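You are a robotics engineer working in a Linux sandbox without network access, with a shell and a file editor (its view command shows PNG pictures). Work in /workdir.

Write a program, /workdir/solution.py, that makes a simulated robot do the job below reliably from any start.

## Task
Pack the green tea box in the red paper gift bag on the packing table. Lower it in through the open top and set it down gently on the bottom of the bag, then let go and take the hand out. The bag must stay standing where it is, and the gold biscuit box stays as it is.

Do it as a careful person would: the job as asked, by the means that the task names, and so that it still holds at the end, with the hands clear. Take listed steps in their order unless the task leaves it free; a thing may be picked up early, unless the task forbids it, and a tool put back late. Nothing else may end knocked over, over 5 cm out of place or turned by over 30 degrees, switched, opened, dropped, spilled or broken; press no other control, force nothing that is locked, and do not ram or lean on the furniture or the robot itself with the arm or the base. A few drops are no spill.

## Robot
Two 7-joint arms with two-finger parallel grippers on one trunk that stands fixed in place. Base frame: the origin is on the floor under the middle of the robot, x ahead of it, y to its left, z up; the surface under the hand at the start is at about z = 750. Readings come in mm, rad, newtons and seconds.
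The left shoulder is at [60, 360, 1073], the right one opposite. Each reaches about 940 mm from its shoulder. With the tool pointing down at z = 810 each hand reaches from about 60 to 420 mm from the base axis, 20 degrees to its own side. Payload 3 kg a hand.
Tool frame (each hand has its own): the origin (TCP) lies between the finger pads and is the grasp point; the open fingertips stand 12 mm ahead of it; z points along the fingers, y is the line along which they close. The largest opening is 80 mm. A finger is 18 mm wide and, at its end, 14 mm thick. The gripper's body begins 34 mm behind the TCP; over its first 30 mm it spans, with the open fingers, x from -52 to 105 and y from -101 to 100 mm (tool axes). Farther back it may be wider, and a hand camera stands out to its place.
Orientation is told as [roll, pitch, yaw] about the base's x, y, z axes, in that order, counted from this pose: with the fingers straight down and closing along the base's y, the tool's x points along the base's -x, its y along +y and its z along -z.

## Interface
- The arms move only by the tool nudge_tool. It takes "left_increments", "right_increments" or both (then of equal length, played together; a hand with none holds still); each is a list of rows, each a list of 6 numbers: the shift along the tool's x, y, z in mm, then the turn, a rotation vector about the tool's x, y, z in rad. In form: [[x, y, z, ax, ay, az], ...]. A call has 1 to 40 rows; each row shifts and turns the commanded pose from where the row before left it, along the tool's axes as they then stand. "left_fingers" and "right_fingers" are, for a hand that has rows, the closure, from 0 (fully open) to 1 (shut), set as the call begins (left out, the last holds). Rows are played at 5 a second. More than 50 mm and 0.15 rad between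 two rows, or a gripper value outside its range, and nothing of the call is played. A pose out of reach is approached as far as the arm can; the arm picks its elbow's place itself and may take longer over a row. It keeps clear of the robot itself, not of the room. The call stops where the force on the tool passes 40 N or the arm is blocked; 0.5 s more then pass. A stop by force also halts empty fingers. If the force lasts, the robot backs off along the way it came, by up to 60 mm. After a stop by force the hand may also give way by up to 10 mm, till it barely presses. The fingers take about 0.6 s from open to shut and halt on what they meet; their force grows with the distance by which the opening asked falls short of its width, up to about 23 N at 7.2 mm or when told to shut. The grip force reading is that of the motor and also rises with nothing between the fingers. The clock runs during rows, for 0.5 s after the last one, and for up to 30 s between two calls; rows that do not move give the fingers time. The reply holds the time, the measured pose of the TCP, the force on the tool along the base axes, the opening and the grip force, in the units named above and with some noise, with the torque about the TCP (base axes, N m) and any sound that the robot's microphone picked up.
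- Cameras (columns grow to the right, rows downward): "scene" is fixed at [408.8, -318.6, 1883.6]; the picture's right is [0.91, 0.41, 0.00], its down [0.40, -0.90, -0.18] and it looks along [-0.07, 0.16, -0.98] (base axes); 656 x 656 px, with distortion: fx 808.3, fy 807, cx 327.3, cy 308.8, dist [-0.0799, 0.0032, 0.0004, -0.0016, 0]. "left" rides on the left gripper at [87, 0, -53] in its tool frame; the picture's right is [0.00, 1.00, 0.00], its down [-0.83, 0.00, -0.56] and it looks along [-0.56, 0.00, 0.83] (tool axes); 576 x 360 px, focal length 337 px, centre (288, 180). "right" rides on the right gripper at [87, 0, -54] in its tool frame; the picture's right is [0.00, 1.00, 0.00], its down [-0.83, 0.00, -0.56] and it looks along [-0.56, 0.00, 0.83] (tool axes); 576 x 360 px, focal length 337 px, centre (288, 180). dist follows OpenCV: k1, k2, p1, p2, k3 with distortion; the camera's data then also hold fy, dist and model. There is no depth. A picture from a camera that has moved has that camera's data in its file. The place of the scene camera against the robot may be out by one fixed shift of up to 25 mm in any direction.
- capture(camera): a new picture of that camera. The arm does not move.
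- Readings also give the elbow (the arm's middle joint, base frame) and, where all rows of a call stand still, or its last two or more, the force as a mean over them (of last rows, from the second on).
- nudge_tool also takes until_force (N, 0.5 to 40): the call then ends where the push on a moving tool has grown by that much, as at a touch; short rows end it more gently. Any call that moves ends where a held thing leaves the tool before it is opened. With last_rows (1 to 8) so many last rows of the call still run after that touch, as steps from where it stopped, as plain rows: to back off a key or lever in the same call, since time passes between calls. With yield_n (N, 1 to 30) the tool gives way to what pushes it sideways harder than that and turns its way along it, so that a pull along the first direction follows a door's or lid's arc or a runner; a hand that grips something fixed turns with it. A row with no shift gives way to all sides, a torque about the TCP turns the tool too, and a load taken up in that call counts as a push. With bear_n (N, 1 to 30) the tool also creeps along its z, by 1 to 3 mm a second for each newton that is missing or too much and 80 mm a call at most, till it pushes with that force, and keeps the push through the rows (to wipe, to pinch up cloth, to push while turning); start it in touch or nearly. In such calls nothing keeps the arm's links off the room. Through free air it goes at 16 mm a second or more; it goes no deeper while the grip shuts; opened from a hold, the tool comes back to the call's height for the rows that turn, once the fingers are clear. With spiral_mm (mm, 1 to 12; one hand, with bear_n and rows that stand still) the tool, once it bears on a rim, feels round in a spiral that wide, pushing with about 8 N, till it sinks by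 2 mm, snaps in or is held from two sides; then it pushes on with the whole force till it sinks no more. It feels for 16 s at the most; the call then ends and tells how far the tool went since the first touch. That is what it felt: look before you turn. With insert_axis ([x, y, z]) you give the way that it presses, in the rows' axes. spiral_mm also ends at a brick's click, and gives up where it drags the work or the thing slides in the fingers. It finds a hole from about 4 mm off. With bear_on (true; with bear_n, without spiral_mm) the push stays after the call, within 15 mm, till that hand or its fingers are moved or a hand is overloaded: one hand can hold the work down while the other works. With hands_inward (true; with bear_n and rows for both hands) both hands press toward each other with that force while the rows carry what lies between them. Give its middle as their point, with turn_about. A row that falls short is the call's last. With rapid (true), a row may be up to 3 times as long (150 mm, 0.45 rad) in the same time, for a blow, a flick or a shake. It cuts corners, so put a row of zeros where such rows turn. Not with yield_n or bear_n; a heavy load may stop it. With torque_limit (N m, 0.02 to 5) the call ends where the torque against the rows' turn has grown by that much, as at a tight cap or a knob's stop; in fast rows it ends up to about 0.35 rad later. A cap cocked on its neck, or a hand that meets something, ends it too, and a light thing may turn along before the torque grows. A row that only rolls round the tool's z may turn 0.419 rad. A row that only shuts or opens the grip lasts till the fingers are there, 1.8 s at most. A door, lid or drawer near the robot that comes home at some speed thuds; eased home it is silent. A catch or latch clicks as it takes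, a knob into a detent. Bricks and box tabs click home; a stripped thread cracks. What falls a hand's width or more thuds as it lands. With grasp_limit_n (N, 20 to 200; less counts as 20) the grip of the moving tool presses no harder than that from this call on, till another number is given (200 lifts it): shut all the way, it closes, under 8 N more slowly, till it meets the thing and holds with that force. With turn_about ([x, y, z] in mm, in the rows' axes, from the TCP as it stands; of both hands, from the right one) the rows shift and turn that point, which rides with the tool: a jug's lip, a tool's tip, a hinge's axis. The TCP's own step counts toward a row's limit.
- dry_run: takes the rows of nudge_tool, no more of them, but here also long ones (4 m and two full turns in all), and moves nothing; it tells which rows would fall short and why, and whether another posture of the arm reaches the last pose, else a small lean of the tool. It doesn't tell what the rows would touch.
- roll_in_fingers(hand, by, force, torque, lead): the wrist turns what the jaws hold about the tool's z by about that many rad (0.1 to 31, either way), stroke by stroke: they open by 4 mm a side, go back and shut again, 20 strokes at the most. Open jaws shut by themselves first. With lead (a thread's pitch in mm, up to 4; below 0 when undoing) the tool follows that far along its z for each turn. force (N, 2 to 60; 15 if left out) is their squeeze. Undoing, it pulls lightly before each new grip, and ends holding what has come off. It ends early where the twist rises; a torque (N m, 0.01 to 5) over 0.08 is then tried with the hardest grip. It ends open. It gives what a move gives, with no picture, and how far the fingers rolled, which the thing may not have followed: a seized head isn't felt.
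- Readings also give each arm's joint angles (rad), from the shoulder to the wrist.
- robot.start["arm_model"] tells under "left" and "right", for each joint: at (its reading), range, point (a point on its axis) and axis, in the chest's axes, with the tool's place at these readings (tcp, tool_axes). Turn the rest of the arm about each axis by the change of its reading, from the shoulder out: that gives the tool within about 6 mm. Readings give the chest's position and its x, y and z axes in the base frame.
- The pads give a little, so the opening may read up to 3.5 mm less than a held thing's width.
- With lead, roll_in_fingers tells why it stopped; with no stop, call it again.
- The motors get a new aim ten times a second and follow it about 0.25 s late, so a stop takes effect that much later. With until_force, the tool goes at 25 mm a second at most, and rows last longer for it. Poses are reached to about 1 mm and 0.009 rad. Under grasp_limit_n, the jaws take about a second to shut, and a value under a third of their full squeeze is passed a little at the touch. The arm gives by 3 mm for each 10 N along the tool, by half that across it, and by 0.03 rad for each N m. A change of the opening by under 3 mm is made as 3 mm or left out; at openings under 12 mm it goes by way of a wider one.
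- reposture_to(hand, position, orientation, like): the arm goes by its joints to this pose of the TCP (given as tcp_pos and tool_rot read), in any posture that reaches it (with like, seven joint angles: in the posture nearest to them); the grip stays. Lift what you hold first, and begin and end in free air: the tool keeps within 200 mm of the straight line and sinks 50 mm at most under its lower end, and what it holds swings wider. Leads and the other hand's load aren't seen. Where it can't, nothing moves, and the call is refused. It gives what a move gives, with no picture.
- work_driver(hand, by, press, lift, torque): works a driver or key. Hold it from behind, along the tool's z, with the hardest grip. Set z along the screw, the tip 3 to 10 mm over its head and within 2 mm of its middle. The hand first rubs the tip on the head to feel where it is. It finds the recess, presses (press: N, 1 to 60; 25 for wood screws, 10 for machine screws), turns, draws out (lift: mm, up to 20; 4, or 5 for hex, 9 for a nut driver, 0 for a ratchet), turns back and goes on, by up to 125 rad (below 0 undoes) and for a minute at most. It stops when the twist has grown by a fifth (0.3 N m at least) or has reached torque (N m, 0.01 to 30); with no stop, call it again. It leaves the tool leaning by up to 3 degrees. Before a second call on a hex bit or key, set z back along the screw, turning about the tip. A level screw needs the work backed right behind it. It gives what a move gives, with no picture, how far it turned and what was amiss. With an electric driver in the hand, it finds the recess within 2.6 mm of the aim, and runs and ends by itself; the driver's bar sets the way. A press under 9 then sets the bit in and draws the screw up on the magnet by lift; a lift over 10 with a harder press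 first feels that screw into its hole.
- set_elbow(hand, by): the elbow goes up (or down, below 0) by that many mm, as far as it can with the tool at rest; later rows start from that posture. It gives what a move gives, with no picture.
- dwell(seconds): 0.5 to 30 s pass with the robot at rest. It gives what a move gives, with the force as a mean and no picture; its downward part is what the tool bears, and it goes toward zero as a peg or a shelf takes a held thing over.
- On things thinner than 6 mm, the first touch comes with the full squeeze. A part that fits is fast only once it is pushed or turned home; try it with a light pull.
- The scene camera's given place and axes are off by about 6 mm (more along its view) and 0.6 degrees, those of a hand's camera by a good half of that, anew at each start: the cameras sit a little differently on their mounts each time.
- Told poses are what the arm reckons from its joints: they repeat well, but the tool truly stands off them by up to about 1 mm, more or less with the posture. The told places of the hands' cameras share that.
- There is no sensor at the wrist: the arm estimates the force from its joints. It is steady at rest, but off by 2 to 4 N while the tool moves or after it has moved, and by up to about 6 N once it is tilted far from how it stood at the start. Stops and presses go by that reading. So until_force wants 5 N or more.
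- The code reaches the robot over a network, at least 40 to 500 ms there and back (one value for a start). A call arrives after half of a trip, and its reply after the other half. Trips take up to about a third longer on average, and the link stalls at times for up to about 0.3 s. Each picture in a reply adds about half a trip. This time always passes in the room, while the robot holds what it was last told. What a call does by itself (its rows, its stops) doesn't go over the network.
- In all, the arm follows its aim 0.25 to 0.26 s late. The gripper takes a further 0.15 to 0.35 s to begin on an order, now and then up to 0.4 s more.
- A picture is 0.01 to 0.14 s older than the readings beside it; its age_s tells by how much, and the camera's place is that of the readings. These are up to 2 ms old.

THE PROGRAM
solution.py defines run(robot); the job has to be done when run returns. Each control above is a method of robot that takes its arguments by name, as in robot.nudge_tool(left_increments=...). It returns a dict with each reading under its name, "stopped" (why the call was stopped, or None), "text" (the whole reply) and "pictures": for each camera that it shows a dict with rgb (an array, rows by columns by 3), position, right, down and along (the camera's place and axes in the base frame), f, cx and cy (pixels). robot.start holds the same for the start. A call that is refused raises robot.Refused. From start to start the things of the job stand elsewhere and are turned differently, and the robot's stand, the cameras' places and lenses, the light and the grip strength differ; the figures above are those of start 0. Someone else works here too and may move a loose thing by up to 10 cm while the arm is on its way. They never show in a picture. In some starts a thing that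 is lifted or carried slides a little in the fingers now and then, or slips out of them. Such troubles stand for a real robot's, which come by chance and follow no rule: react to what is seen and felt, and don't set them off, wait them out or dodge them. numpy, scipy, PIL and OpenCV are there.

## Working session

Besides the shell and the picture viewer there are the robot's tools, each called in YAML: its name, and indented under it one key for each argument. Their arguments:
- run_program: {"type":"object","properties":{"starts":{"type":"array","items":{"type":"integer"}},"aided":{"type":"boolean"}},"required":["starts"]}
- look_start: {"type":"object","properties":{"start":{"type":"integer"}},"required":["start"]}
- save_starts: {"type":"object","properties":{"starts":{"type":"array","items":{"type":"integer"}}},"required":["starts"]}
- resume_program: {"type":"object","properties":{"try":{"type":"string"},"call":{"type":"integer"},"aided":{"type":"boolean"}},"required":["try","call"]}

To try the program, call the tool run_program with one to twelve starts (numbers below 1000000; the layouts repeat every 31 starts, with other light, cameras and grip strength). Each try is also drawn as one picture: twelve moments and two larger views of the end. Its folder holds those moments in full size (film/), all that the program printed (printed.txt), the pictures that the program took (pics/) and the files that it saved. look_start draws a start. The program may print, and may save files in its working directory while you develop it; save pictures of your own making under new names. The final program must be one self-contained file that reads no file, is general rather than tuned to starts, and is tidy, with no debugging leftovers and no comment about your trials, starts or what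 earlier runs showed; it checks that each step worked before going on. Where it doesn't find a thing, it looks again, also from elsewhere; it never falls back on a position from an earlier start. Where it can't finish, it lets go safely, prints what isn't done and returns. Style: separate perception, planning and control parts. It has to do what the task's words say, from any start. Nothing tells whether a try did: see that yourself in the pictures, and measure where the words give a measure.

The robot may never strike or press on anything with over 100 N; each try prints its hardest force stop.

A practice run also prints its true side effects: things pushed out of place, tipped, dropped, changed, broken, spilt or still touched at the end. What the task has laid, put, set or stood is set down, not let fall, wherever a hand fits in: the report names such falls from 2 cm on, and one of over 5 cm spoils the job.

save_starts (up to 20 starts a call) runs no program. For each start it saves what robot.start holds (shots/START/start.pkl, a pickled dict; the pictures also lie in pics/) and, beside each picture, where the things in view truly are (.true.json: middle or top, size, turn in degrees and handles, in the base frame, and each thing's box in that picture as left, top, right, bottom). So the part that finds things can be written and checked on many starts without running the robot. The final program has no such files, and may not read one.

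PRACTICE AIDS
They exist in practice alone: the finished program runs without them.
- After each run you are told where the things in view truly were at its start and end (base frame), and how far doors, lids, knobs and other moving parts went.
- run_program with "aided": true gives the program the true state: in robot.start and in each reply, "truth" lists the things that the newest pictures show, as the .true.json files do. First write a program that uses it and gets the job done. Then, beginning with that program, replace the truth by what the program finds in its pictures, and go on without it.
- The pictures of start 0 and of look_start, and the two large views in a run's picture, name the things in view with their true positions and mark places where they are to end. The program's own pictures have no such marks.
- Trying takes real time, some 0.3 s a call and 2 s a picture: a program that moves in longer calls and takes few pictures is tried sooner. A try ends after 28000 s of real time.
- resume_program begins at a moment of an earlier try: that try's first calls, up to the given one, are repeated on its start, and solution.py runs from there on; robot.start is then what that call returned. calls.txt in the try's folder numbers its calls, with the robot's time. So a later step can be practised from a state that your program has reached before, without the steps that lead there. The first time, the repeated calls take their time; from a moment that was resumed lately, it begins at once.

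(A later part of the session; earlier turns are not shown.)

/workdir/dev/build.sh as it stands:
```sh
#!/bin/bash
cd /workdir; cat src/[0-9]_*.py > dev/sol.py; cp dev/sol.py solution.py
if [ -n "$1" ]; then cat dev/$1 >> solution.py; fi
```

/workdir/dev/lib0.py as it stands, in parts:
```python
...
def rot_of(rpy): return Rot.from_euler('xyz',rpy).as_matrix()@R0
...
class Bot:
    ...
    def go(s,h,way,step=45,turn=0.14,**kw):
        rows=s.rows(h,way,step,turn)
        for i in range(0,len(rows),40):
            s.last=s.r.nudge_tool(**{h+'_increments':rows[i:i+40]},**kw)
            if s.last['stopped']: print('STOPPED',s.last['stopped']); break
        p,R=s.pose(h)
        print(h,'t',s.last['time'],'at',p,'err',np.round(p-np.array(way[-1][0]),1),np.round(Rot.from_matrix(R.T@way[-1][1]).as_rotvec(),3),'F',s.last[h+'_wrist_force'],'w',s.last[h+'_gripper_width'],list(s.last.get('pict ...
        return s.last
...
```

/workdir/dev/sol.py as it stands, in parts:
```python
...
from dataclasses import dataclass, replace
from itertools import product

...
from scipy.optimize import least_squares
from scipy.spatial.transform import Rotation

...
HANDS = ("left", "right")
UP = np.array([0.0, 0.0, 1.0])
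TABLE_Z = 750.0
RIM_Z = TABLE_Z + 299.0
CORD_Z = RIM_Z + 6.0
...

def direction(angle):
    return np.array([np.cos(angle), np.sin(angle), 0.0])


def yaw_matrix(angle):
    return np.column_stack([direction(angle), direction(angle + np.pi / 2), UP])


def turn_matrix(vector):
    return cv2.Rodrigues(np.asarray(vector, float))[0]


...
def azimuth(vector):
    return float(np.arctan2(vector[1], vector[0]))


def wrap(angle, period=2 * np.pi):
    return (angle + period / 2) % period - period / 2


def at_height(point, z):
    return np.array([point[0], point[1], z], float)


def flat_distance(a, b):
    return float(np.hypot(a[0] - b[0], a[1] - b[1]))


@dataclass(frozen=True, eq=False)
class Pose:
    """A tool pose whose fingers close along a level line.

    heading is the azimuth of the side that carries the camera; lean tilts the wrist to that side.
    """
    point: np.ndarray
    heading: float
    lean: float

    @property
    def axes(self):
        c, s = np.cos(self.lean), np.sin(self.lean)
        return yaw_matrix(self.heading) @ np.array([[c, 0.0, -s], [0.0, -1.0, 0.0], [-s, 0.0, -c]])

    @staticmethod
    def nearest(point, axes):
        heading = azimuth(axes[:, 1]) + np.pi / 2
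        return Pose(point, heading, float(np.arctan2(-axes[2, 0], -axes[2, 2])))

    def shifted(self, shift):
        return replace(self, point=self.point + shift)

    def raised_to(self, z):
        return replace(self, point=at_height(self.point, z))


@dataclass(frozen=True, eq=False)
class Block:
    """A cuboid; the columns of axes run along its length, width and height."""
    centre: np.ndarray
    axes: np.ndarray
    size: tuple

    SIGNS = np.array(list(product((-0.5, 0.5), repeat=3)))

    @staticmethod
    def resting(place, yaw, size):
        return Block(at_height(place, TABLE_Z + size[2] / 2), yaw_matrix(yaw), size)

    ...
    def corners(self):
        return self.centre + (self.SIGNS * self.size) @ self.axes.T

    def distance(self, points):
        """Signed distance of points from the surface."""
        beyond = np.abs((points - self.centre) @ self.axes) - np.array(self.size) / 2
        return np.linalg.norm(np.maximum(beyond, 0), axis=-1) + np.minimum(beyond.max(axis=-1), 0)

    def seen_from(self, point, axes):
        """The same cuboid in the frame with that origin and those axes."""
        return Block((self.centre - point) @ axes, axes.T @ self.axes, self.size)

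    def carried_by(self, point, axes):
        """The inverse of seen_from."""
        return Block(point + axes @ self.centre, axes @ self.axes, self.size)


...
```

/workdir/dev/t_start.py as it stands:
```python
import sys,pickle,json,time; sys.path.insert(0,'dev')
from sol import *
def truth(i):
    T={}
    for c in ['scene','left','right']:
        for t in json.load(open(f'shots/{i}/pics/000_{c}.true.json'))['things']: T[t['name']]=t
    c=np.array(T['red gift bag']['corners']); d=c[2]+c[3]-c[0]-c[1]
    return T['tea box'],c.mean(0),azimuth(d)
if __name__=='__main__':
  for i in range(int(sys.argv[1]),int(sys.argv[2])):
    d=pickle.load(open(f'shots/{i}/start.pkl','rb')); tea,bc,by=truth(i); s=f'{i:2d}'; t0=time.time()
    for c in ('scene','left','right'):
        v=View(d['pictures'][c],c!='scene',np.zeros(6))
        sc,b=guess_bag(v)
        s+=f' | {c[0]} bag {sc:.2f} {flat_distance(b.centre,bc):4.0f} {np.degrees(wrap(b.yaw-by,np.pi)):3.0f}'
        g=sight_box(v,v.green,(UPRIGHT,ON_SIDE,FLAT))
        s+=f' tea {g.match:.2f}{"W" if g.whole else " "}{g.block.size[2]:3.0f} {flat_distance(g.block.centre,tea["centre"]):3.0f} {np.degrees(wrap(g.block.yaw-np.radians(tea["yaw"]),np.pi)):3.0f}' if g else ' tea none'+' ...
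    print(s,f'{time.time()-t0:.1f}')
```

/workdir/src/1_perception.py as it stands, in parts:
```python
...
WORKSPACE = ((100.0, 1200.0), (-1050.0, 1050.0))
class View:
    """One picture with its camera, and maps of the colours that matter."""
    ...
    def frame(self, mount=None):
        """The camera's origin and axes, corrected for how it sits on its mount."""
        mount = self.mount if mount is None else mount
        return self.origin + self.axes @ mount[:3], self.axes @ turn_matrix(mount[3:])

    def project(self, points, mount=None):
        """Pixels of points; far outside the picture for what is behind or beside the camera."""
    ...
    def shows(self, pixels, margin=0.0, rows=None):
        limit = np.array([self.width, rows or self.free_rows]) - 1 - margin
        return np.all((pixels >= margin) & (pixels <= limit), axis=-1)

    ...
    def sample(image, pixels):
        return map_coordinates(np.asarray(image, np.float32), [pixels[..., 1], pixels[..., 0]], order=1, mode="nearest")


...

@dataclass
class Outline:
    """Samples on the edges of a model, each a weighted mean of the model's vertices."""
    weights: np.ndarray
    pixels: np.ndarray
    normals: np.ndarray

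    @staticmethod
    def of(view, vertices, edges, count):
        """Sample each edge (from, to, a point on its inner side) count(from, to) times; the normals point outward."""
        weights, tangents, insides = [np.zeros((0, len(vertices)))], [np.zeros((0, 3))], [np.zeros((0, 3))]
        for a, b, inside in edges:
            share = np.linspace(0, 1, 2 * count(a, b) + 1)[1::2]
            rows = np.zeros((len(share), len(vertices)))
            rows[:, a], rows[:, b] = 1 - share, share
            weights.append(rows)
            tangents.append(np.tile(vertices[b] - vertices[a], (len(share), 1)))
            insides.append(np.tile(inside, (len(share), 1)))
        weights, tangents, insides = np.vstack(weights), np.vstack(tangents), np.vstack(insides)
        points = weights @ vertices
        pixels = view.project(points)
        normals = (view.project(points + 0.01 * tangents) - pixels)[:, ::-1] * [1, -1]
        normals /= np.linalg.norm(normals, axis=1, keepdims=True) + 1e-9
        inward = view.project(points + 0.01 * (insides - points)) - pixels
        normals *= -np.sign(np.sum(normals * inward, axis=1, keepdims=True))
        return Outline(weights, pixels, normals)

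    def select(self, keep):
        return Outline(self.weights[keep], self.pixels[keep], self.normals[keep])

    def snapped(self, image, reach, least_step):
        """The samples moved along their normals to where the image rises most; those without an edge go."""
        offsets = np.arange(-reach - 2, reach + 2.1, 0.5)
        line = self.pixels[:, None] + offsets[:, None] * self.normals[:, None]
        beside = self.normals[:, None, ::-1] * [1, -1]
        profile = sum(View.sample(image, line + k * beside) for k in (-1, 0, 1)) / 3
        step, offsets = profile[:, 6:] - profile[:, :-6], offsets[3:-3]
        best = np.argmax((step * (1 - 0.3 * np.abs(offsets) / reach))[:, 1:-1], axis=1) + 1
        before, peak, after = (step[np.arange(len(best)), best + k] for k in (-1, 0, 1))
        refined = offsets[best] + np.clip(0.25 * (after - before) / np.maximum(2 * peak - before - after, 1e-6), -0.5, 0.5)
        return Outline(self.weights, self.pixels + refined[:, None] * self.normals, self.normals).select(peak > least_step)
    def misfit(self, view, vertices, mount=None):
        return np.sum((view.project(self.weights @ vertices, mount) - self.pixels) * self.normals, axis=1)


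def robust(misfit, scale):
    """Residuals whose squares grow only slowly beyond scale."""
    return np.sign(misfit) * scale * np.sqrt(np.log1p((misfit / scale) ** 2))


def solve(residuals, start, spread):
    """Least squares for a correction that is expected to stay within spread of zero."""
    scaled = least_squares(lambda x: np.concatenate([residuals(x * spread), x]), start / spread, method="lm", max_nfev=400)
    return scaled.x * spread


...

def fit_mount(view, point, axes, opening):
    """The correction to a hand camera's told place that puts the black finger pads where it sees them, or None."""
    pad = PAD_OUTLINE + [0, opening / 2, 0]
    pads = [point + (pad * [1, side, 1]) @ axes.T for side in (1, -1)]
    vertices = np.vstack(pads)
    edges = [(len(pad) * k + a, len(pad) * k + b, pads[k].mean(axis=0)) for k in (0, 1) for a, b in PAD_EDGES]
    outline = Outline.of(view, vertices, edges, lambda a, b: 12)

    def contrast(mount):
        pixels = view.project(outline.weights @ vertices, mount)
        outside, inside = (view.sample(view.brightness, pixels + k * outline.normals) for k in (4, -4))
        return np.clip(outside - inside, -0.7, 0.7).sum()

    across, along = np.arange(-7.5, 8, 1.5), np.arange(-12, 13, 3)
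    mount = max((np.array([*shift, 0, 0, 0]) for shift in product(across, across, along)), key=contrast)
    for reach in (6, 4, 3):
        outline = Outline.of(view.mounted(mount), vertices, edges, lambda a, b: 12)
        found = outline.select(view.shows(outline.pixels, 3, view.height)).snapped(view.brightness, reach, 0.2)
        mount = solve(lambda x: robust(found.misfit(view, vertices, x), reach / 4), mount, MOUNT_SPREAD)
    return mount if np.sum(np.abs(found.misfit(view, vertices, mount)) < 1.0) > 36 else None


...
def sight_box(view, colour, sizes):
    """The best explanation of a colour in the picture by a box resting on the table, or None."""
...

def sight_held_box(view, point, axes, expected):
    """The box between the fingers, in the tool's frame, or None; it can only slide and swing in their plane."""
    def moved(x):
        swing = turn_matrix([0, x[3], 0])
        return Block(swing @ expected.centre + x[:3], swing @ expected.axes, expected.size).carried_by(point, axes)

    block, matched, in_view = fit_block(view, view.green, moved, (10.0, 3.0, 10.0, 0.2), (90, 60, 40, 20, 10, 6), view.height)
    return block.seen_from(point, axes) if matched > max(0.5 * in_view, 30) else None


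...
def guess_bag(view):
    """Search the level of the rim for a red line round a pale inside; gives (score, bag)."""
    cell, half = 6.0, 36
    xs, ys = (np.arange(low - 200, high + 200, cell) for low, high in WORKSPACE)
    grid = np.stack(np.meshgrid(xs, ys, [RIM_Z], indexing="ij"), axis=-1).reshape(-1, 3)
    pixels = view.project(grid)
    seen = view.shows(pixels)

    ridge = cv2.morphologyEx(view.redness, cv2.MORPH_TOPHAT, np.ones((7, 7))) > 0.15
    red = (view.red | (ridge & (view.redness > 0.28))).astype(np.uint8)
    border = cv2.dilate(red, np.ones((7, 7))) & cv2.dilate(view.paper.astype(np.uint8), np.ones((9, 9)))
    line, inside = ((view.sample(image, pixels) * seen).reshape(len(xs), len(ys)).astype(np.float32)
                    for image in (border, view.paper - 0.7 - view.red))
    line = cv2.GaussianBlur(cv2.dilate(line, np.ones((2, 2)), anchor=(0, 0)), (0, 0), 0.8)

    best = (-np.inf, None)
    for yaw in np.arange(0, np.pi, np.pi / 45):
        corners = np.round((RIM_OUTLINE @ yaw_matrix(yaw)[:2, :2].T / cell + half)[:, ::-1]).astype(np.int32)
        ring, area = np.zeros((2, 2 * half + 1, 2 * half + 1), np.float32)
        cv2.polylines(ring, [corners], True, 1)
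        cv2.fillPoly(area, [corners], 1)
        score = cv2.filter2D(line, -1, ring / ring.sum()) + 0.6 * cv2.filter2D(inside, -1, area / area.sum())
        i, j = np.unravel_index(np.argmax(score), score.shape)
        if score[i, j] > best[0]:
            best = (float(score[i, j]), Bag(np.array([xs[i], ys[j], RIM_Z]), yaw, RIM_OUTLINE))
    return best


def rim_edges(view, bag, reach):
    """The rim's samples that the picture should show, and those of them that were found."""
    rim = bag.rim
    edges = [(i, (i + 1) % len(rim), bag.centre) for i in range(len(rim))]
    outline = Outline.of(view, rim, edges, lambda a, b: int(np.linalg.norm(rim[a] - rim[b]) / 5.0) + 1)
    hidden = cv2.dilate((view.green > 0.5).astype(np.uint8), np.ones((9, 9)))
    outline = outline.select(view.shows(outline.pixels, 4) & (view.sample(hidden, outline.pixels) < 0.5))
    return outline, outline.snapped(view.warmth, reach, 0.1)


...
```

```bash
cd /workdir; python - <<'E'
p='src/0_head.py'; s=open(p).read()
old=s[s.index('RIM_Z = TABLE_Z'):s.index('def direction(')]
new='''RIM_Z = TABLE_Z + 296.0     # where the pale lining meets the red edge
BAG_SIZE = (368.0, 166.0, 305.0)

# Length, width and height of a box as it stands upright, lies on its narrow side or lies flat.
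UPRIGHT, ON_SIDE, FLAT = (90.0, 45.0, 130.0), (130.0, 45.0, 90.0), (130.0, 90.0, 45.0)

# The rim from above, anticlockwise: x along the bag, y away from the robot. The ends are folded in.
HALF_RIM = np.array([[0, -73], [75, -70], [150, -68], [182, -69.5], [171.5, -35], [161, 0], [171.5, 35],
                     [182, 68.5], [150, 69.5], [75, 76], [0, 80.5]])
RIM_OUTLINE = np.vstack([HALF_RIM, HALF_RIM[-2:0:-1] * [-1, 1]])


'''
s=s.replace(old,new)
old=s[s.index('@dataclass(frozen=True, eq=False)\nclass Bag'):]
new='''@dataclass(frozen=True, eq=False)
class Bag:
    """The standing bag: the middle of its rim and the direction of its length."""
    centre: np.ndarray
    yaw: float

    def point(self, along, across, height):
        return at_height(self.centre, TABLE_Z) + yaw_matrix(self.yaw) @ [along, across, height]

    @property
    def rim(self):
        return self.centre + RIM_OUTLINE @ yaw_matrix(self.yaw)[:, :2].T

    @property
    def rim_points(self):
        return np.linspace(self.rim, np.roll(self.rim, -1, axis=0), 8, endpoint=False).reshape(-1, 3)

    @property
    def block(self):
        return Block.resting(self.centre, self.yaw, BAG_SIZE)


def displacement(thing, other, radius):
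    """How far the ends of a box or bag of that half length lie from those of the other."""
    return flat_distance(thing.centre, other.centre) + radius * abs(wrap(thing.yaw - other.yaw, np.pi))


'''
s=s.replace(old,new)
s=s.replace('''    def raised_to(self, z):
        return replace(self, point=at_height(self.point, z))
''','''    def raised_to(self, z):
        return replace(self, point=at_height(self.point, z))

    def backed(self, distance):
        return self.shifted(-distance * self.axes[:, 2])

    def steps_to(self, goal, shift, turn):
        """Even steps to the goal, none longer than shift and turn; the heading takes the short way."""
        way, swing, tilt = goal.point - self.point, wrap(goal.heading - self.heading), goal.lean - self.lean
        count = max(1, int(np.ceil(max(np.linalg.norm(way) / shift, np.hypot(swing, tilt) / turn))))
        return [Pose(self.point + share * way, self.heading + share * swing, self.lean + share * tilt)
                for share in np.arange(1, count + 1) / count]
''')
s=s.replace('''    def seen_from(self, point, axes):
        """The same cuboid in the frame with that origin and those axes."""
        return Block((self.centre - point) @ axes, axes.T @ self.axes, self.size)

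    def carried_by(self, point, axes):
        """The inverse of seen_from."""
        return Block(point + axes @ self.centre, axes @ self.axes, self.size)
''','''    def seen_from(self, tool):
        """The same cuboid in the frame of a tool."""
        return Block((self.centre - tool.point) @ tool.axes, tool.axes.T @ self.axes, self.size)

    def carried_by(self, tool):
        """The inverse of seen_from."""
        return Block(tool.point + tool.axes @ self.centre, tool.axes @ self.axes, self.size)
''')
s=s.replace('''@dataclass(frozen=True, eq=False)
class Pose:''','''@dataclass(frozen=True, eq=False)
class Frame:
    """A measured tool pose; the columns of axes are the tool's x, y and z."""
    point: np.ndarray
    axes: np.ndarray


@dataclass(frozen=True, eq=False)
class Pose:''')
s=s.replace('''    def nearest(point, axes):
        heading = azimuth(axes[:, 1]) + np.pi / 2
        return Pose(point, heading, float(np.arctan2(-axes[2, 0], -axes[2, 2])))''','''    def nearest(frame):
        axes = frame.axes
        return Pose(frame.point, azimuth(axes[:, 1]) + np.pi / 2, float(np.arctan2(-axes[2, 0], -axes[2, 2])))''')
s=s.replace("from scipy.spatial.transform","from scipy.spatial.distance import cdist\nfrom scipy.spatial.transform")
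open(p,'w').write(s)

p='src/1_perception.py'; s=open(p).read()
s=s.replace("def fit_mount(view, point, axes, opening):","def fit_mount(view, tool, opening):").replace("pads = [point + (pad * [1, side, 1]) @ axes.T for side in (1, -1)]","pads = [tool.point + (pad * [1, side, 1]) @ tool.axes.T for side in (1, -1)]")
s=s.replace("def sight_held_box(view, point, axes, expected):","def sight_held_box(view, tool, expected):").replace(".carried_by(point, axes)",".carried_by(tool)").replace("block.seen_from(point, axes)","block.seen_from(tool)")
s=s.replace("best = (float(score[i, j]), Bag(np.array([xs[i], ys[j], RIM_Z]), yaw, RIM_OUTLINE))","""centre = np.array([xs[i], ys[j], RIM_Z])
            best = (float(score[i, j]), Bag(centre, yaw if direction(yaw + np.pi / 2) @ centre > 0 else yaw - np.pi))""")
old=s[s.index('def rim_edges('):]
new='''@dataclass
class RimFit:
    bag: Bag
    match: float      # the share of the rim in view that was found where the fit has it
    length: float     # how much of the rim was found there
    ends: float       # how much of that lies on the folded ends, which fix the place along the bag


def fit_rim(view, guess, reaches=(14, 9, 5, 3), spacing=5.0):
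    """Fit the bag's place to the line where its lining ends, starting from a guess."""
    def moved(x):
        return Bag(guess.centre + [x[0], x[1], 0], guess.yaw + x[2])

    hidden = cv2.dilate((view.green > 0.5).astype(np.uint8), np.ones((9, 9)))
    x = np.zeros(3)
    for reach in reaches:
        rim = moved(x).rim
        edges = [(i, (i + 1) % len(rim), rim.mean(axis=0)) for i in range(len(rim))]
        outline = Outline.of(view, rim, edges, lambda a, b: round(np.linalg.norm(rim[a] - rim[b]) / spacing))
        outline = outline.select(view.shows(outline.pixels, 4) & (view.sample(hidden, outline.pixels) < 0.5))
        found = outline.snapped(view.warmth, reach, 0.1)
        if len(found.pixels) < 10:
            return RimFit(guess, 0.0, 0.0, 0.0)
        x = solve(lambda y: robust(found.misfit(view, moved(y).rim), reach / 3), x, np.array([30.0, 30.0, 0.2]))
    good = np.abs(found.misfit(view, moved(x).rim)) < 2.5
    on_ends = found.weights @ (np.abs(RIM_OUTLINE[:, 1]) < 60) > 0
    return RimFit(moved(x), good.sum() / len(outline.pixels), spacing * good.sum(), spacing * np.sum(good & on_ends))


# ---- The table ---------------------------------------------------------------------------------------

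def bare_table(views, points):
    """Which of these points of the table some picture shows as plain wood."""
    bare = np.zeros(len(points), bool)
    for view in views:
        wood = (view.redness > 0.05) & (view.redness < 0.45) & (np.abs(view.blueness - view.wood_blueness) < 0.3)
        smooth = cv2.morphologyEx(view.brightness, cv2.MORPH_GRADIENT, np.ones((3, 3))) < 0.3
        pixels = view.project(points)
        bare |= view.shows(pixels) & (view.sample(cv2.erode((wood & smooth).astype(np.uint8), np.ones((3, 3))), pixels) > 0.5)
    return bare


'''
s=s.replace(old,new)
open(p,'w').write(s)
E
cat > src/2_planning.py <<'E'
# ======================================================================================================
# Planning
# ======================================================================================================

FULL_OPENING = 80.0
CAMERA_IN_TOOL = np.array([87.0, 0.0, -54.0])
CAMERA_SLANT = np.radians(34.2)     # between the hand camera's view and the fingers
LOOK_AHEAD = np.radians(8.5)        # the middle of the picture's free part lies this far above its centre
TRAVEL_Z = RIM_Z + 45.0             # the lowest point of hand and load stays above this on the way
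STAND_OFF = 85.0                    # from where a grasp is checked, along the fingers

PACKING_LEAN = np.radians(22.0)
PACKING_OFFSET, PACKING_DEPTH = 28.0, 9.0     # the grip's place: behind the box's middle, below its top
ENTRY_ALONG = 56.0                            # the hand passes between the cord handle and the bag's end

# The way in: the TCP's place across the bag, its height, and how much of an eased lean may still be left.
# The box enters in the middle, the hand steps back to let the camera in, then forward for its rear housing.
ENTRY = ((-28, 460, 1.0), (-28, 310, 0.2), (-51, 292, 0), (-51, 268, 0), (-39, 248, 0), (-39, 225, 0), (-43, 180, 0))

# Spheres (x, y, z, radius) in the tool's frame: palm, rear housing, camera and flange; one finger; the wrist.
HAND_SPHERES = np.array([*([0, y, z, 26] for y in (-76, -38, 0, 38, 76) for z in (-61, -88)),
                         [-40, 0, -65, 23], [92.5, 0, -68, 18.5], [55, 0, -85, 12], [0, 70, -133, 27], [0, -70, -133, 27],
                         [0, 0, -140, 46], [0, 0, -190, 50], [0, 0, -240, 50]], float)
FINGER_SPHERES = np.array([*([x, 7, z, 7] for x in (-3, 3) for z in (4, -7)), [0, 11, -19, 10], [0, 15, -31, 11]], float)
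BOX_EDGES = np.array([p for p in product(np.linspace(-0.5, 0.5, 5), repeat=3) if np.sum(np.abs(p) == 0.5) > 1])


@dataclass
class Scene:
    bag: Bag = None
    tea: Block = None
    gold: Block = None

    @property
    def bystanders(self):
        """What no part of the robot may touch while it handles the tea box."""
        return [block for block in (self.bag and self.bag.block, self.gold) if block]

    @property
    def everything(self):
        return self.bystanders + [self.tea] * bool(self.tea)


# ---- One arm -----------------------------------------------------------------------------------------

class Chain:
    """The kinematics of one arm."""

    def __init__(self, hand, model, chest, tool):
        self.hand, self.tool = hand, tool
        self.outward = 1.0 if hand == "left" else -1.0
        self.rest = np.array(model["at"], float)
        self.points = chest.point + np.array(model["point"]) @ chest.axes.T
        self.axes = np.array(model["axis"]) @ chest.axes.T
        self.axes /= np.linalg.norm(self.axes, axis=1, keepdims=True)
        self.low, self.high = (np.array(model["range"]) + [0.15, -0.15]).T
        self.low[[3, 5]] = 0.62, 0.3        # a straight elbow or wrist can't follow a line

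    @property
    def shoulder(self):
        return self.points[0]

    def forward(self, joints):
        """The points and axes of the joints, and the tool's frame."""
        turned, shift, points, axes = np.eye(3), np.zeros(3), [], []
        for point, axis, angle in zip(self.points, self.axes, joints - self.rest):
            points.append(turned @ point + shift)
            axes.append(turned @ axis)
            turn = turn_matrix(axes[-1] * angle)
            turned, shift = turn @ turned, turn @ (shift - points[-1]) + points[-1]
        return np.array(points), np.array(axes), Frame(turned @ self.tool.point + shift, turned @ self.tool.axes)

    def track(self, joints, pose, length=500.0):
        """The nearest joints that give the pose, or None if they lie out of range."""
        for _ in range(10):
            points, axes, tool = self.forward(joints)
            error = np.concatenate([(pose.point - tool.point) / length, cv2.Rodrigues(pose.axes @ tool.axes.T)[0][:, 0]])
            if np.linalg.norm(error) < 2e-3:
                return joints if np.all((joints > self.low) & (joints < self.high)) else None
            jacobian = np.hstack([np.cross(axes, tool.point - points) / length, axes]).T
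            joints = joints + jacobian.T @ np.linalg.solve(jacobian @ jacobian.T + 1e-4 * np.eye(6), error)
        return None

    def link_spheres(self, joints):
        points, axes, _ = self.forward(joints)
        wrist, bulge = points[5], -78 * self.outward * axes[5]
        along_forearm = np.linspace(points[3], wrist, 5)[:-1] + np.outer([0, 0.2, 0.6, 0.9], bulge)
        centres = np.vstack([np.linspace(points[0], points[2], 4), along_forearm, wrist, wrist + bulge / 2, wrist + bulge])
        return np.column_stack([centres, [70] * 4 + [70, 60, 45, 42] + [52] * 3])


@dataclass(frozen=True, eq=False)
class Stance:
    """An arm's state: where it is, how far its fingers are open and what they hold, in the tool's frame."""
    chain: Chain
    pose: Pose
    joints: np.ndarray
    opening: float = FULL_OPENING
    load: Block = None

    @property
    def hand_spheres(self):
        finger = FINGER_SPHERES + [0, self.opening / 2, 0, 0]
        spheres = np.vstack([HAND_SPHERES, finger, finger * [1, -1, 1, 1]])
        return np.column_stack([self.pose.point + spheres[:, :3] @ self.pose.axes.T, spheres[:, 3]])

    @property
    def load_spheres(self):
        if not self.load:
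            return np.zeros((0, 4))
        box = self.load.carried_by(self.pose)
        return np.column_stack([box.centre + (BOX_EDGES * box.size) @ box.axes.T, np.zeros(len(BOX_EDGES))])

    @property
    def body_spheres(self):
        return np.vstack([self.hand_spheres, self.chain.link_spheres(self.joints)])

    @property
    def spheres(self):
        return np.vstack([self.body_spheres, self.load_spheres])

    def travel_height(self, pose):
        """The TCP's height at which hand and load, turned as in that pose, pass over the bag."""
        there = replace(self, pose=pose)
        spheres = np.vstack([there.hand_spheres, there.load_spheres])
        return TRAVEL_Z + pose.point[2] - np.min(spheres[:, 2] - spheres[:, 3])


@dataclass
class Motion:
    waypoints: list
    stances: list     # close together along the way

    @property
    def end(self):
        return self.stances[-1]

    @property
    def spheres(self):
        return np.vstack([stance.spheres for stance in self.stances])


def gap_to_blocks(spheres, blocks):
    return min((np.min(block.distance(spheres[:, :3]) - spheres[:, 3], initial=np.inf) for block in blocks), default=np.inf)


def gap_between(spheres, others):
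    return np.min(cdist(spheres[:, :3], others[:, :3]) - spheres[:, 3:] - others[:, 3])


def body_gap(stances, blocks):
    """The least distance of arm and hand from the blocks and the table."""
    spheres = np.vstack([stance.body_spheres for stance in stances])
    return min(gap_to_blocks(spheres, blocks), np.min(spheres[:, 2] - spheres[:, 3]) - TABLE_Z)


def follow(stance, waypoints):
    """The motion along the waypoints, or None if the arm can't make it."""
    stances = [stance]
    for waypoint in waypoints:
        for pose in stances[-1].pose.steps_to(waypoint, 50.0, 0.25):
            joints = stance.chain.track(stances[-1].joints, pose)
            if joints is None:
                return None
            stances.append(replace(stance, pose=pose, joints=joints))
    return Motion(list(waypoints), stances[1:])


# ---- Free motions ------------------------------------------------------------------------------------

def plan_travel(stance, goal, obstacles, margin=10.0):
    """Up, over the bag's height and down to the goal, turning whichever way round the wrist allows."""
    start, end = (pose.raised_to(max(pose.point[2], stance.travel_height(pose))) for pose in (stance.pose, goal))
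    short = wrap(end.heading - start.heading)
    inward = stance.chain.shoulder - (start.point + end.point) / 2
    for detour, swing in product((0.0, 0.2, -0.3), (short, short - np.copysign(2 * np.pi, short))):
        waypoints = [start]
        for share in np.linspace(0, 1, 7)[1:]:
            bow = np.sin(np.pi * share)
            point = start.point + share * (end.point - start.point) + bow * detour * at_height(inward, 0)
            pose = Pose(point, start.heading + share * swing, start.lean + share * (end.lean - start.lean))
            waypoints.append(pose.raised_to(max(point[2], stance.travel_height(pose))))
        motion = follow(stance, waypoints + [goal])
        if motion and body_gap(motion.stances, obstacles) > min(margin, body_gap([stance], obstacles) - 1):
            return motion
    return None


def look_pose(target, heading, distance, slant):
    """The pose whose camera sees the target from that distance, and that far from straight above on its own side."""
    pose = Pose(target + distance * (np.cos(slant) * UP + np.sin(slant) * direction(heading)),
                heading, slant - CAMERA_SLANT + LOOK_AHEAD)
    return pose.shifted(-pose.axes @ CAMERA_IN_TOOL)


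def plan_look(stance, target, headings, distance, obstacles):
    """A motion to see the target, from as nearly above as the arm can."""
    for slant, heading in product(np.radians([0, -12, 12, -24]), headings):
        pose = look_pose(target, heading, distance, slant)
        motion = plan_travel(stance, pose.raised_to(max(pose.point[2], stance.travel_height(pose) + 30)), obstacles)
        if motion:
            return motion
    return None


def plan_giving_way(idle, busy, swept, obstacles, margin=50.0):
    """The shortest motion that takes the idle arm out of the space that the busy one is going to sweep."""
    shoulder = idle.chain.shoulder
    bearing = azimuth(idle.pose.point - shoulder)
    swings = idle.chain.outward * np.radians(np.arange(0, 130, 10))
    poses = [Pose(at_height(shoulder, RIM_Z + 280) + radius * direction(bearing + swing), idle.pose.heading + swing, 0.0)
             for swing, radius in product(swings, (330.0, 400.0, 470.0))]
    for pose in sorted(poses, key=lambda pose: np.linalg.norm(pose.point - idle.pose.point)):
        if gap_between(replace(idle, pose=pose).hand_spheres, swept) < margin + 30:
            continue
        motion = plan_travel(idle, pose, obstacles)
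        if (motion and gap_between(motion.end.spheres, swept) > margin
                and gap_between(motion.spheres, busy.spheres) > min(margin, gap_between(idle.spheres, busy.spheres)) - 10):
            return motion
    return None


# ---- Picking up and putting down ---------------------------------------------------------------------

@dataclass(frozen=True, eq=False)
class Grip:
    """How the fingers take a resting box across its width."""
    heading: float      # about the box's length, one way or the other
    lean: float
    offset: float       # of the TCP from the box's middle, away from the camera
    depth: float        # of the TCP below the box's top
    opening: float

    def on(self, box):
        heading = self.heading + wrap(box.yaw - self.heading, np.pi)
        top = box.centre + box.size[2] / 2 * UP
        return Pose(top - self.offset * direction(heading) - self.depth * UP, heading, self.lean)


@dataclass
class Pick:
    grip: Grip
    approach: Motion
    descent: Motion
    lift: Motion


def plan_lift(stance, obstacles):
    """Lift the load off the table and over the bag's height, drifting away from whatever stands close."""
    def drifting(drift):
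        clear = stance.pose.shifted(drift + 60 * UP)
        return [clear, clear.raised_to(stance.travel_height(clear))]

    def crowding(drift):
        poses = [pose for a, b in zip([stance.pose] + drifting(drift), drifting(drift)) for pose in a.steps_to(b, 25.0, 1.0)]
        there = [replace(stance, pose=pose) for pose in poses]
        gaps = [gap_to_blocks(np.vstack([s.hand_spheres, s.load_spheres]), obstacles) for s in there]
        return np.sum(np.maximum(25.0 - np.array(gaps), 0) ** 2) + np.linalg.norm(drift)

    drifts = [np.zeros(3)] + [25.0 * direction(stance.pose.heading + k * np.pi / 4) for k in range(8)]
    motions = (follow(stance, drifting(drift)) for drift in sorted(drifts, key=crowding)[:3])
    return next(filter(None, motions), None)


def hand_fits(stance, grip, scene, margin):
    """Whether the hand alone has room for that grip."""
    pose = grip.on(scene.tea)
    spheres = np.vstack([replace(stance, pose=p, opening=grip.opening).hand_spheres
                         for p in pose.steps_to(pose.backed(STAND_OFF), 15.0, 1.0) + [pose]])
    return gap_to_blocks(spheres, scene.bystanders) > margin and gap_to_blocks(spheres, [scene.tea]) > 2.0


def plan_pick(stance, grip, scene, margin):
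    if not hand_fits(stance, grip, scene, margin):
        return None
    pose = grip.on(scene.tea)
    approach = plan_travel(replace(stance, opening=grip.opening), pose.backed(STAND_OFF), scene.everything, margin)
    descent = approach and follow(approach.end, [pose])
    if not descent or body_gap(descent.stances, scene.bystanders) < margin:
        return None
    lift = plan_lift(replace(descent.end, opening=scene.tea.size[1], load=scene.tea.seen_from(pose)), scene.bystanders)
    return lift and Pick(grip, approach, descent, lift)


def resting_height(pose, load):
    """The TCP's height at which the load, turned as in that pose, touches the table."""
    return pose.point[2] + TABLE_Z - load.carried_by(pose).corners[:, 2].min()


def plan_put(stance, pose, obstacles, margin=15.0):
    """Carry the load to just above where it rests with the hand in that pose."""
    motion = plan_travel(stance, pose.raised_to(resting_height(pose, stance.load) + 15), obstacles, margin)
    lowest = motion and follow(motion.end, [motion.end.pose.shifted(-20 * UP)])
    return motion if lowest and gap_to_blocks(lowest.end.spheres, obstacles) > margin else None


# ---- Into the bag ------------------------------------------------------------------------------------

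@dataclass(frozen=True, eq=False)
class Entry:
    """One of the ways into the bag."""
    side: int           # towards which end
    twist: float        # turns the camera towards the bag's middle
    ease: float         # less lean above the bag, where the arm reaches less far

    def waypoints(self, bag, lean=PACKING_LEAN):
        heading = bag.yaw + np.pi / 2 + self.side * self.twist
        return [Pose(bag.point(self.side * ENTRY_ALONG, across - 60 * np.sin(self.ease * share), height),
                     heading, lean - self.ease * share) for across, height, share in ENTRY]


@dataclass
class Packing:
    entry: Entry
    carry: Motion
    descent: Motion
    rim_gap: float      # between wrist and rim when the box stands on the bottom


def plan_packing(stance, scene):
    """Carry the held box over the bag and lower it to the bottom, by the way that leaves the wrist most room."""
    rim = np.column_stack([scene.bag.rim_points + 4 * UP, np.zeros(len(scene.bag.rim_points))])
    for ease, twist in product(np.radians([0, 10, 20]), np.radians([5, 13])):
        packings = []
        for entry in (Entry(side, twist, ease) for side in (1, -1)):
            waypoints = entry.waypoints(scene.bag)
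            waypoints.append(waypoints[-1].raised_to(resting_height(waypoints[-1], stance.load)))
            carry = plan_travel(stance, waypoints[0], scene.bystanders)
            descent = carry and follow(carry.end, waypoints[1:])
            if descent:
                packings.append(Packing(entry, carry, descent, gap_between(descent.end.chain.link_spheres(descent.end.joints), rim)))
        best = max(packings, key=lambda packing: packing.rim_gap, default=None)
        if best and best.rim_gap > -4.0:
            return best
    return None


def packing_grips(box):
    return [Grip(box.yaw + flip, PACKING_LEAN, PACKING_OFFSET, PACKING_DEPTH, opening)
            for opening, flip in product((70.0, 56.0), (0.0, np.pi))]


def packers(stances, scene):
    """The arms that could lower the box into the bag, the better one first."""
    box = Block.resting(np.zeros(2), 0.0, UPRIGHT)
    load = box.seen_from(packing_grips(box)[0].on(box))
    packings = [(plan_packing(replace(stance, opening=UPRIGHT[1], load=load), scene), stance) for stance in stances]
    return [stance for packing, stance in sorted(filter(lambda pair: pair[0], packings), key=lambda pair: -pair[0].rim_gap)]


def plan_packing_pick(stances, scene, margins=(12.0, 3.0)):
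    """A pick after which the same hand can pack the box, or None."""
    if scene.tea.size != UPRIGHT:
        return None
    for margin, stance in product(margins, stances):
        grips = sorted(packing_grips(scene.tea), key=lambda grip: (-grip.opening, abs(wrap(grip.heading - stance.pose.heading))))
        for grip in grips:
            pick = plan_pick(stance, grip, scene, margin)
            if pick and plan_packing(pick.lift.end, scene):
                return pick
    return None


# ---- Moving the box to where it can be taken for packing ---------------------------------------------

def moving_grips(box):
    """Grips for standing the box up elsewhere, each with the lean at which it is let go."""
    flips, openings = (0.0, np.pi), (70.0, 56.0)
    if box.size == UPRIGHT:
        holds = sorted(product((0, 20, -20, 35, -35, 50, -50), (0, 15, -15, 30, -30)), key=lambda h: abs(h[0]) + abs(h[1]))
        return [(Grip(box.yaw + flip, np.radians(lean), offset, 14.0, opening), np.radians(lean))
                for (lean, offset), opening, flip in product(holds, openings, flips)]
    if box.size == ON_SIDE:
        return [(Grip(box.yaw + flip, np.radians(lean), -np.sign(lean) * 47.0, 18.0, opening), np.radians(lean - np.sign(lean) * 90))
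                for lean, opening, flip in product((-45, 45, -35, 35, -55, 55), openings, flips)]
    return []


def free_places(scene, is_bare, shoulders):
    """Places on bare table with room round them and within easy reach of a packing arm, the nearest first."""
    places = np.array([(x, y, TABLE_Z) for x, y in product(*(np.arange(low, high, 25.0) for low, high in WORKSPACE))])
    reach = cdist(places[:, :2], np.array(shoulders)[:, :2])
    room = np.min([block.distance(places + UP) for block in scene.bystanders], axis=0)
    places = places[np.any((reach > 330) & (reach < 690), axis=1) & (room > 95)]
    disc = np.array([(x, y, 0) for x, y in product(np.arange(-60, 61, 6.0), repeat=2) if np.hypot(x, y) < 62])
    points = (places[:, None] + disc).reshape(-1, 3)
    bare = is_bare(points) | (scene.tea.distance(points + UP) < 10)
    places = places[bare.reshape(len(places), -1).mean(axis=1) > 0.99]
    return sorted(places, key=lambda place: flat_distance(place, scene.tea.centre))


def plan_move(stances, packing_stances, scene, is_bare):
    """A pick and the pose to let go at, such that the box then stands ready for packing; or None."""
    places = free_places(scene, is_bare, [stance.chain.shoulder for stance in packing_stances])[:40]
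    for margin, stance in product((12.0, 3.0), stances):
        picks = ((plan_pick(stance, grip, scene, margin), lean) for grip, lean in moving_grips(scene.tea))
        for pick, lean in islice(filter(lambda pair: pair[0], picks), 3):
            loaded = pick.lift.end
            for place, swing in product(places, np.radians([0, 45, -45, 90])):
                pose = Pose(np.zeros(3), loaded.pose.heading + swing, lean)
                pose = pose.shifted(place - at_height(loaded.load.carried_by(pose).centre, 0))
                after = replace(scene, tea=Block.resting(place, pose.heading, UPRIGHT))
                if (any(hand_fits(stance, grip, after, 20.0) for grip in packing_grips(after.tea))
                        and plan_put(loaded, pose, scene.bystanders) and plan_packing_pick(packing_stances, after, (20.0,))):
                    return pick, pose
    return None


E
sed -i 's/^from itertools import product/from itertools import islice, product/' src/0_head.py
bash dev/build.sh
cat > dev/t_plan.py <<'E'
import sys,pickle,json,time; sys.path.insert(0,'dev')
from sol import *
from t_start import truth
from lib0 import rot_of
np.set_printoptions(suppress=True,linewidth=200)
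def load(i):
    d=pickle.load(open(f'shots/{i}/start.pkl','rb')); tea,bc,by=truth(i)
    best=None; st={}; views=[]
    for c in ('scene','left','right'):
        v=View(d['pictures'][c],c!='scene',np.zeros(6)); g=sight_box(v,v.gold,(UPRIGHT,)); views.append(v)
        if g and (best is None or g.match>best.match): best=g
    for h in HANDS:
        F=Frame(np.array(d[h+'_tcp_pos']),rot_of(d[h+'_tool_rot']))
        ch=Chain(h,d['arm_model'][h],Frame(np.array(d['chest position']),np.array(d['chest axes']).T),F)
        st[h]=Stance(ch,Pose.nearest(F),np.array(d[h+'_joint angles']))
    if direction(by+np.pi/2)@bc<0: by+=np.pi
    return st,Scene(Bag(at_height(bc,RIM_Z),by),Block.resting(tea['centre'],np.radians(tea['yaw']),UPRIGHT),best.block),views
if __name__=='__main__':
  for i in range(int(sys.argv[1]),int(sys.argv[2])):
    st,sc,views=load(i); t=time.time()
    ps=packers(st.values(),sc); s=f'{i:2d} packers {[p.chain.hand for p in ps]}'
    pick=plan_packing_pick(ps,sc)
    if pick:
        pk=plan_packing(pick.lift.end,sc)
        s+=f' direct {pick.lift.end.chain.hand} hd {np.degrees(wrap(pick.grip.heading)):.0f} w{pick.grip.opening} gap {body_gap(pick.descent.stances,sc.bystanders):.0f} drift {flat_distance(pick.lift.end.pose.point,pick.descent.end.pose.point):.0f} side {pk.entry.side} tw {np.degrees(pk.entry.twist):.0f} ease {np.degrees(pk.entry.ease):.0f} rim {pk.rim_gap:.1f} q {np.round(pk.descent.end.joints,2)}'
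    elif ps:
        m=plan_move(ps+[x for x in st.values() if x not in ps],ps,sc,lambda p:bare_table(views,p))
        if m: s+=f' move {m[0].lift.end.chain.hand} hd {np.degrees(wrap(m[0].grip.heading)):.0f} lean {np.degrees(m[0].grip.lean):.0f} off {m[0].grip.offset} w{m[0].grip.opening} gap {body_gap(m[0].descent.stances,sc.bystanders):.0f} from {sc.tea.centre[:2]} to {np.round(m[1].point[:2])} hd {np.degrees(wrap(m[1].heading)):.0f}'
        else: s+=' NO MOVE'
    print(s,f'{time.time()-t:.1f}s',flush=True)
E
sed -i 's/^from sol import \*/from sol import */' dev/t_start.py
export OMP_NUM_THREADS=1; (python dev/t_plan.py 0 15 > /tmp/a.txt 2>&1 & python dev/t_plan.py 15 31 > /tmp/b.txt 2>&1; wait); cat /tmp/a.txt /tmp/b.txt
```

```text
 0 packers ['right'] direct right hd 90 w70.0 gap 44 drift 0 side -1 tw 5 ease 0 rim -0.2 q [ 0.9   0.18 -0.76  2.44  0.28  0.96 -3.08] 0.5s
 1 packers ['left'] direct left hd -135 w70.0 gap 39 drift 0 side 1 tw 5 ease 20 rim -0.6 q [ 0.15  1.08  0.68  1.03 -0.63  1.6  -3.13] 1.3s
 2 packers ['right'] move right hd 105 lean 20 off -15 w70.0 gap 24 from [ 479. -167.] to [471. -86.] hd 105 0.6s
 3 packers ['right', 'left'] direct left hd -142 w70.0 gap 32 drift 0 side -1 tw 5 ease 0 rim -0.6 q [ 0.46  0.42  0.22  2.02  0.12  1.05 -2.69] 0.3s
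 4 packers ['right'] direct right hd 139 w70.0 gap 59 drift 0 side -1 tw 5 ease 0 rim -0.7 q [ 0.44  0.14 -0.3   2.44  0.18  0.94 -3.  ] 0.4s
 5 packers ['right', 'left'] direct left hd 30 w56.0 gap 3 drift 25 side -1 tw 5 ease 0 rim -0.4 q [ 0.79  0.42 -0.13  2.01  0.27  1.07 -2.8 ] 0.3s
 6 packers ['right'] move right hd 151 lean 35 off 0 w70.0 gap 27 from [746.  35.] to [575.  75.] hd -164 3.4s
 7 packers ['left', 'right'] direct right hd -90 w70.0 gap 17 drift 0 side 1 tw 5 ease 0 rim -0.5 q [ 0.28  0.43  0.41  2.05  0.07  1.01 -2.54] 0.2s
 8 packers ['right'] move right hd -90 lean 0 off 0 w70.0 gap 40 from [397. -20.] to [375. -25.] hd -45 0.9s
 9 packers ['right'] move left hd 135 lean 0 off 0 w70.0 gap 86 from [638. 140.] to [550. 125.] hd 135 5.3s
10 packers ['right', 'left'] direct left hd 110 w70.0 gap 22 drift 0 side 1 tw 5 ease 0 rim -0.6 q [ 0.52  0.41  0.16  2.04  0.22  1.   -2.58] 0.2s
11 packers ['right'] move right hd -110 lean -35 off 15 w70.0 gap 14 from [ 453. -154.] to [444. -86.] hd -65 1.1s
12 packers ['right'] NO MOVE 0.5s
13 packers ['right'] direct right hd -143 w70.0 gap 37 drift 0 side -1 tw 5 ease 0 rim -0.1 q [-0.23  0.17  0.46  2.42  0.08  0.93 -2.82] 0.4s
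14 packers ['right'] direct right hd 32 w70.0 gap 68 drift 0 side -1 tw 5 ease 0 rim -0.6 q [ 0.43  0.14 -0.3   2.44  0.18  0.95 -3.  ] 0.5s
15 packers ['right'] direct right hd -56 w70.0 gap 91 drift 0 side -1 tw 5 ease 0 rim -0.5 q [ 0.14  0.13 -0.    2.45  0.13  0.94 -2.96] 0.5s
16 packers ['right', 'left'] direct left hd 15 w56.0 gap 12 drift 0 side -1 tw 5 ease 0 rim -0.6 q [ 0.7   0.41 -0.04  2.01  0.23  1.06 -2.77] 0.3s
17 packers ['right'] move right hd -111 lean -20 off 30 w70.0 gap 17 from [589. -96.] to [538. -23.] hd -66 1.8s
18 packers ['right'] direct right hd 155 w70.0 gap 39 drift 0 side -1 tw 5 ease 0 rim -0.4 q [ 0.11  0.15  0.13  2.42  0.15  0.93 -2.87] 0.5s
19 packers ['right', 'left'] move left hd 110 lean 20 off -15 w70.0 gap 20 from [493. 326.] to [545. 414.] hd 110 2.3s
20 packers ['right'] direct right hd 90 w70.0 gap 40 drift 0 side 1 tw 5 ease 0 rim -0.4 q [ 1.57 -0.67 -1.78  2.39 -0.77  1.2  -2.8 ] 0.5s
21 packers ['left', 'right'] direct left hd 16 w70.0 gap 60 drift 0 side -1 tw 5 ease 0 rim -0.5 q [ 1.06  0.45 -0.42  2.    0.4   1.11 -2.89] 0.2s
22 packers ['right'] move right hd 43 lean 0 off 0 w70.0 gap 67 from [632.   4.] to [600.   0.] hd 43 0.7s
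23 packers ['right'] direct right hd -92 w70.0 gap 52 drift 0 side -1 tw 5 ease 0 rim -0.6 q [ 0.17  0.13 -0.04  2.44  0.13  0.94 -2.97] 0.4s
24 packers ['left', 'right'] move left hd 67 lean 0 off -15 w56.0 gap 4 from [515. 140.] to [456. 214.] hd 67 0.5s
25 packers ['left', 'right'] direct right hd -90 w70.0 gap 27 drift 0 side 1 tw 5 ease 0 rim -0.0 q [ 0.22  0.44  0.47  2.04  0.04  1.01 -2.52] 0.3s
26 packers ['right'] direct right hd 90 w70.0 gap 31 drift 0 side 1 tw 5 ease 0 rim -0.2 q [ 0.98  0.24 -1.05  2.46  0.19  0.95 -3.41] 0.4s
27 packers ['right'] direct right hd 90 w70.0 gap 42 drift 0 side -1 tw 5 ease 0 rim -0.2 q [ 0.96  0.21 -0.92  2.45  0.27  0.97 -3.18] 0.5s
28 packers ['right', 'left'] direct left hd 97 w70.0 gap 19 drift 25 side 1 tw 5 ease 0 rim -0.3 q [ 0.4   0.17 -0.06  2.38  0.18  0.95 -2.9 ] 0.3s
29 packers ['right'] move right hd -115 lean 0 off 0 w70.0 gap 27 from [593. -32.] to [625. -25.] hd -70 0.9s
30 packers ['right'] move right hd -26 lean 0 off 15 w70.0 gap 14 from [524. -60.] to [462. -18.] hd -26 0.6s
```

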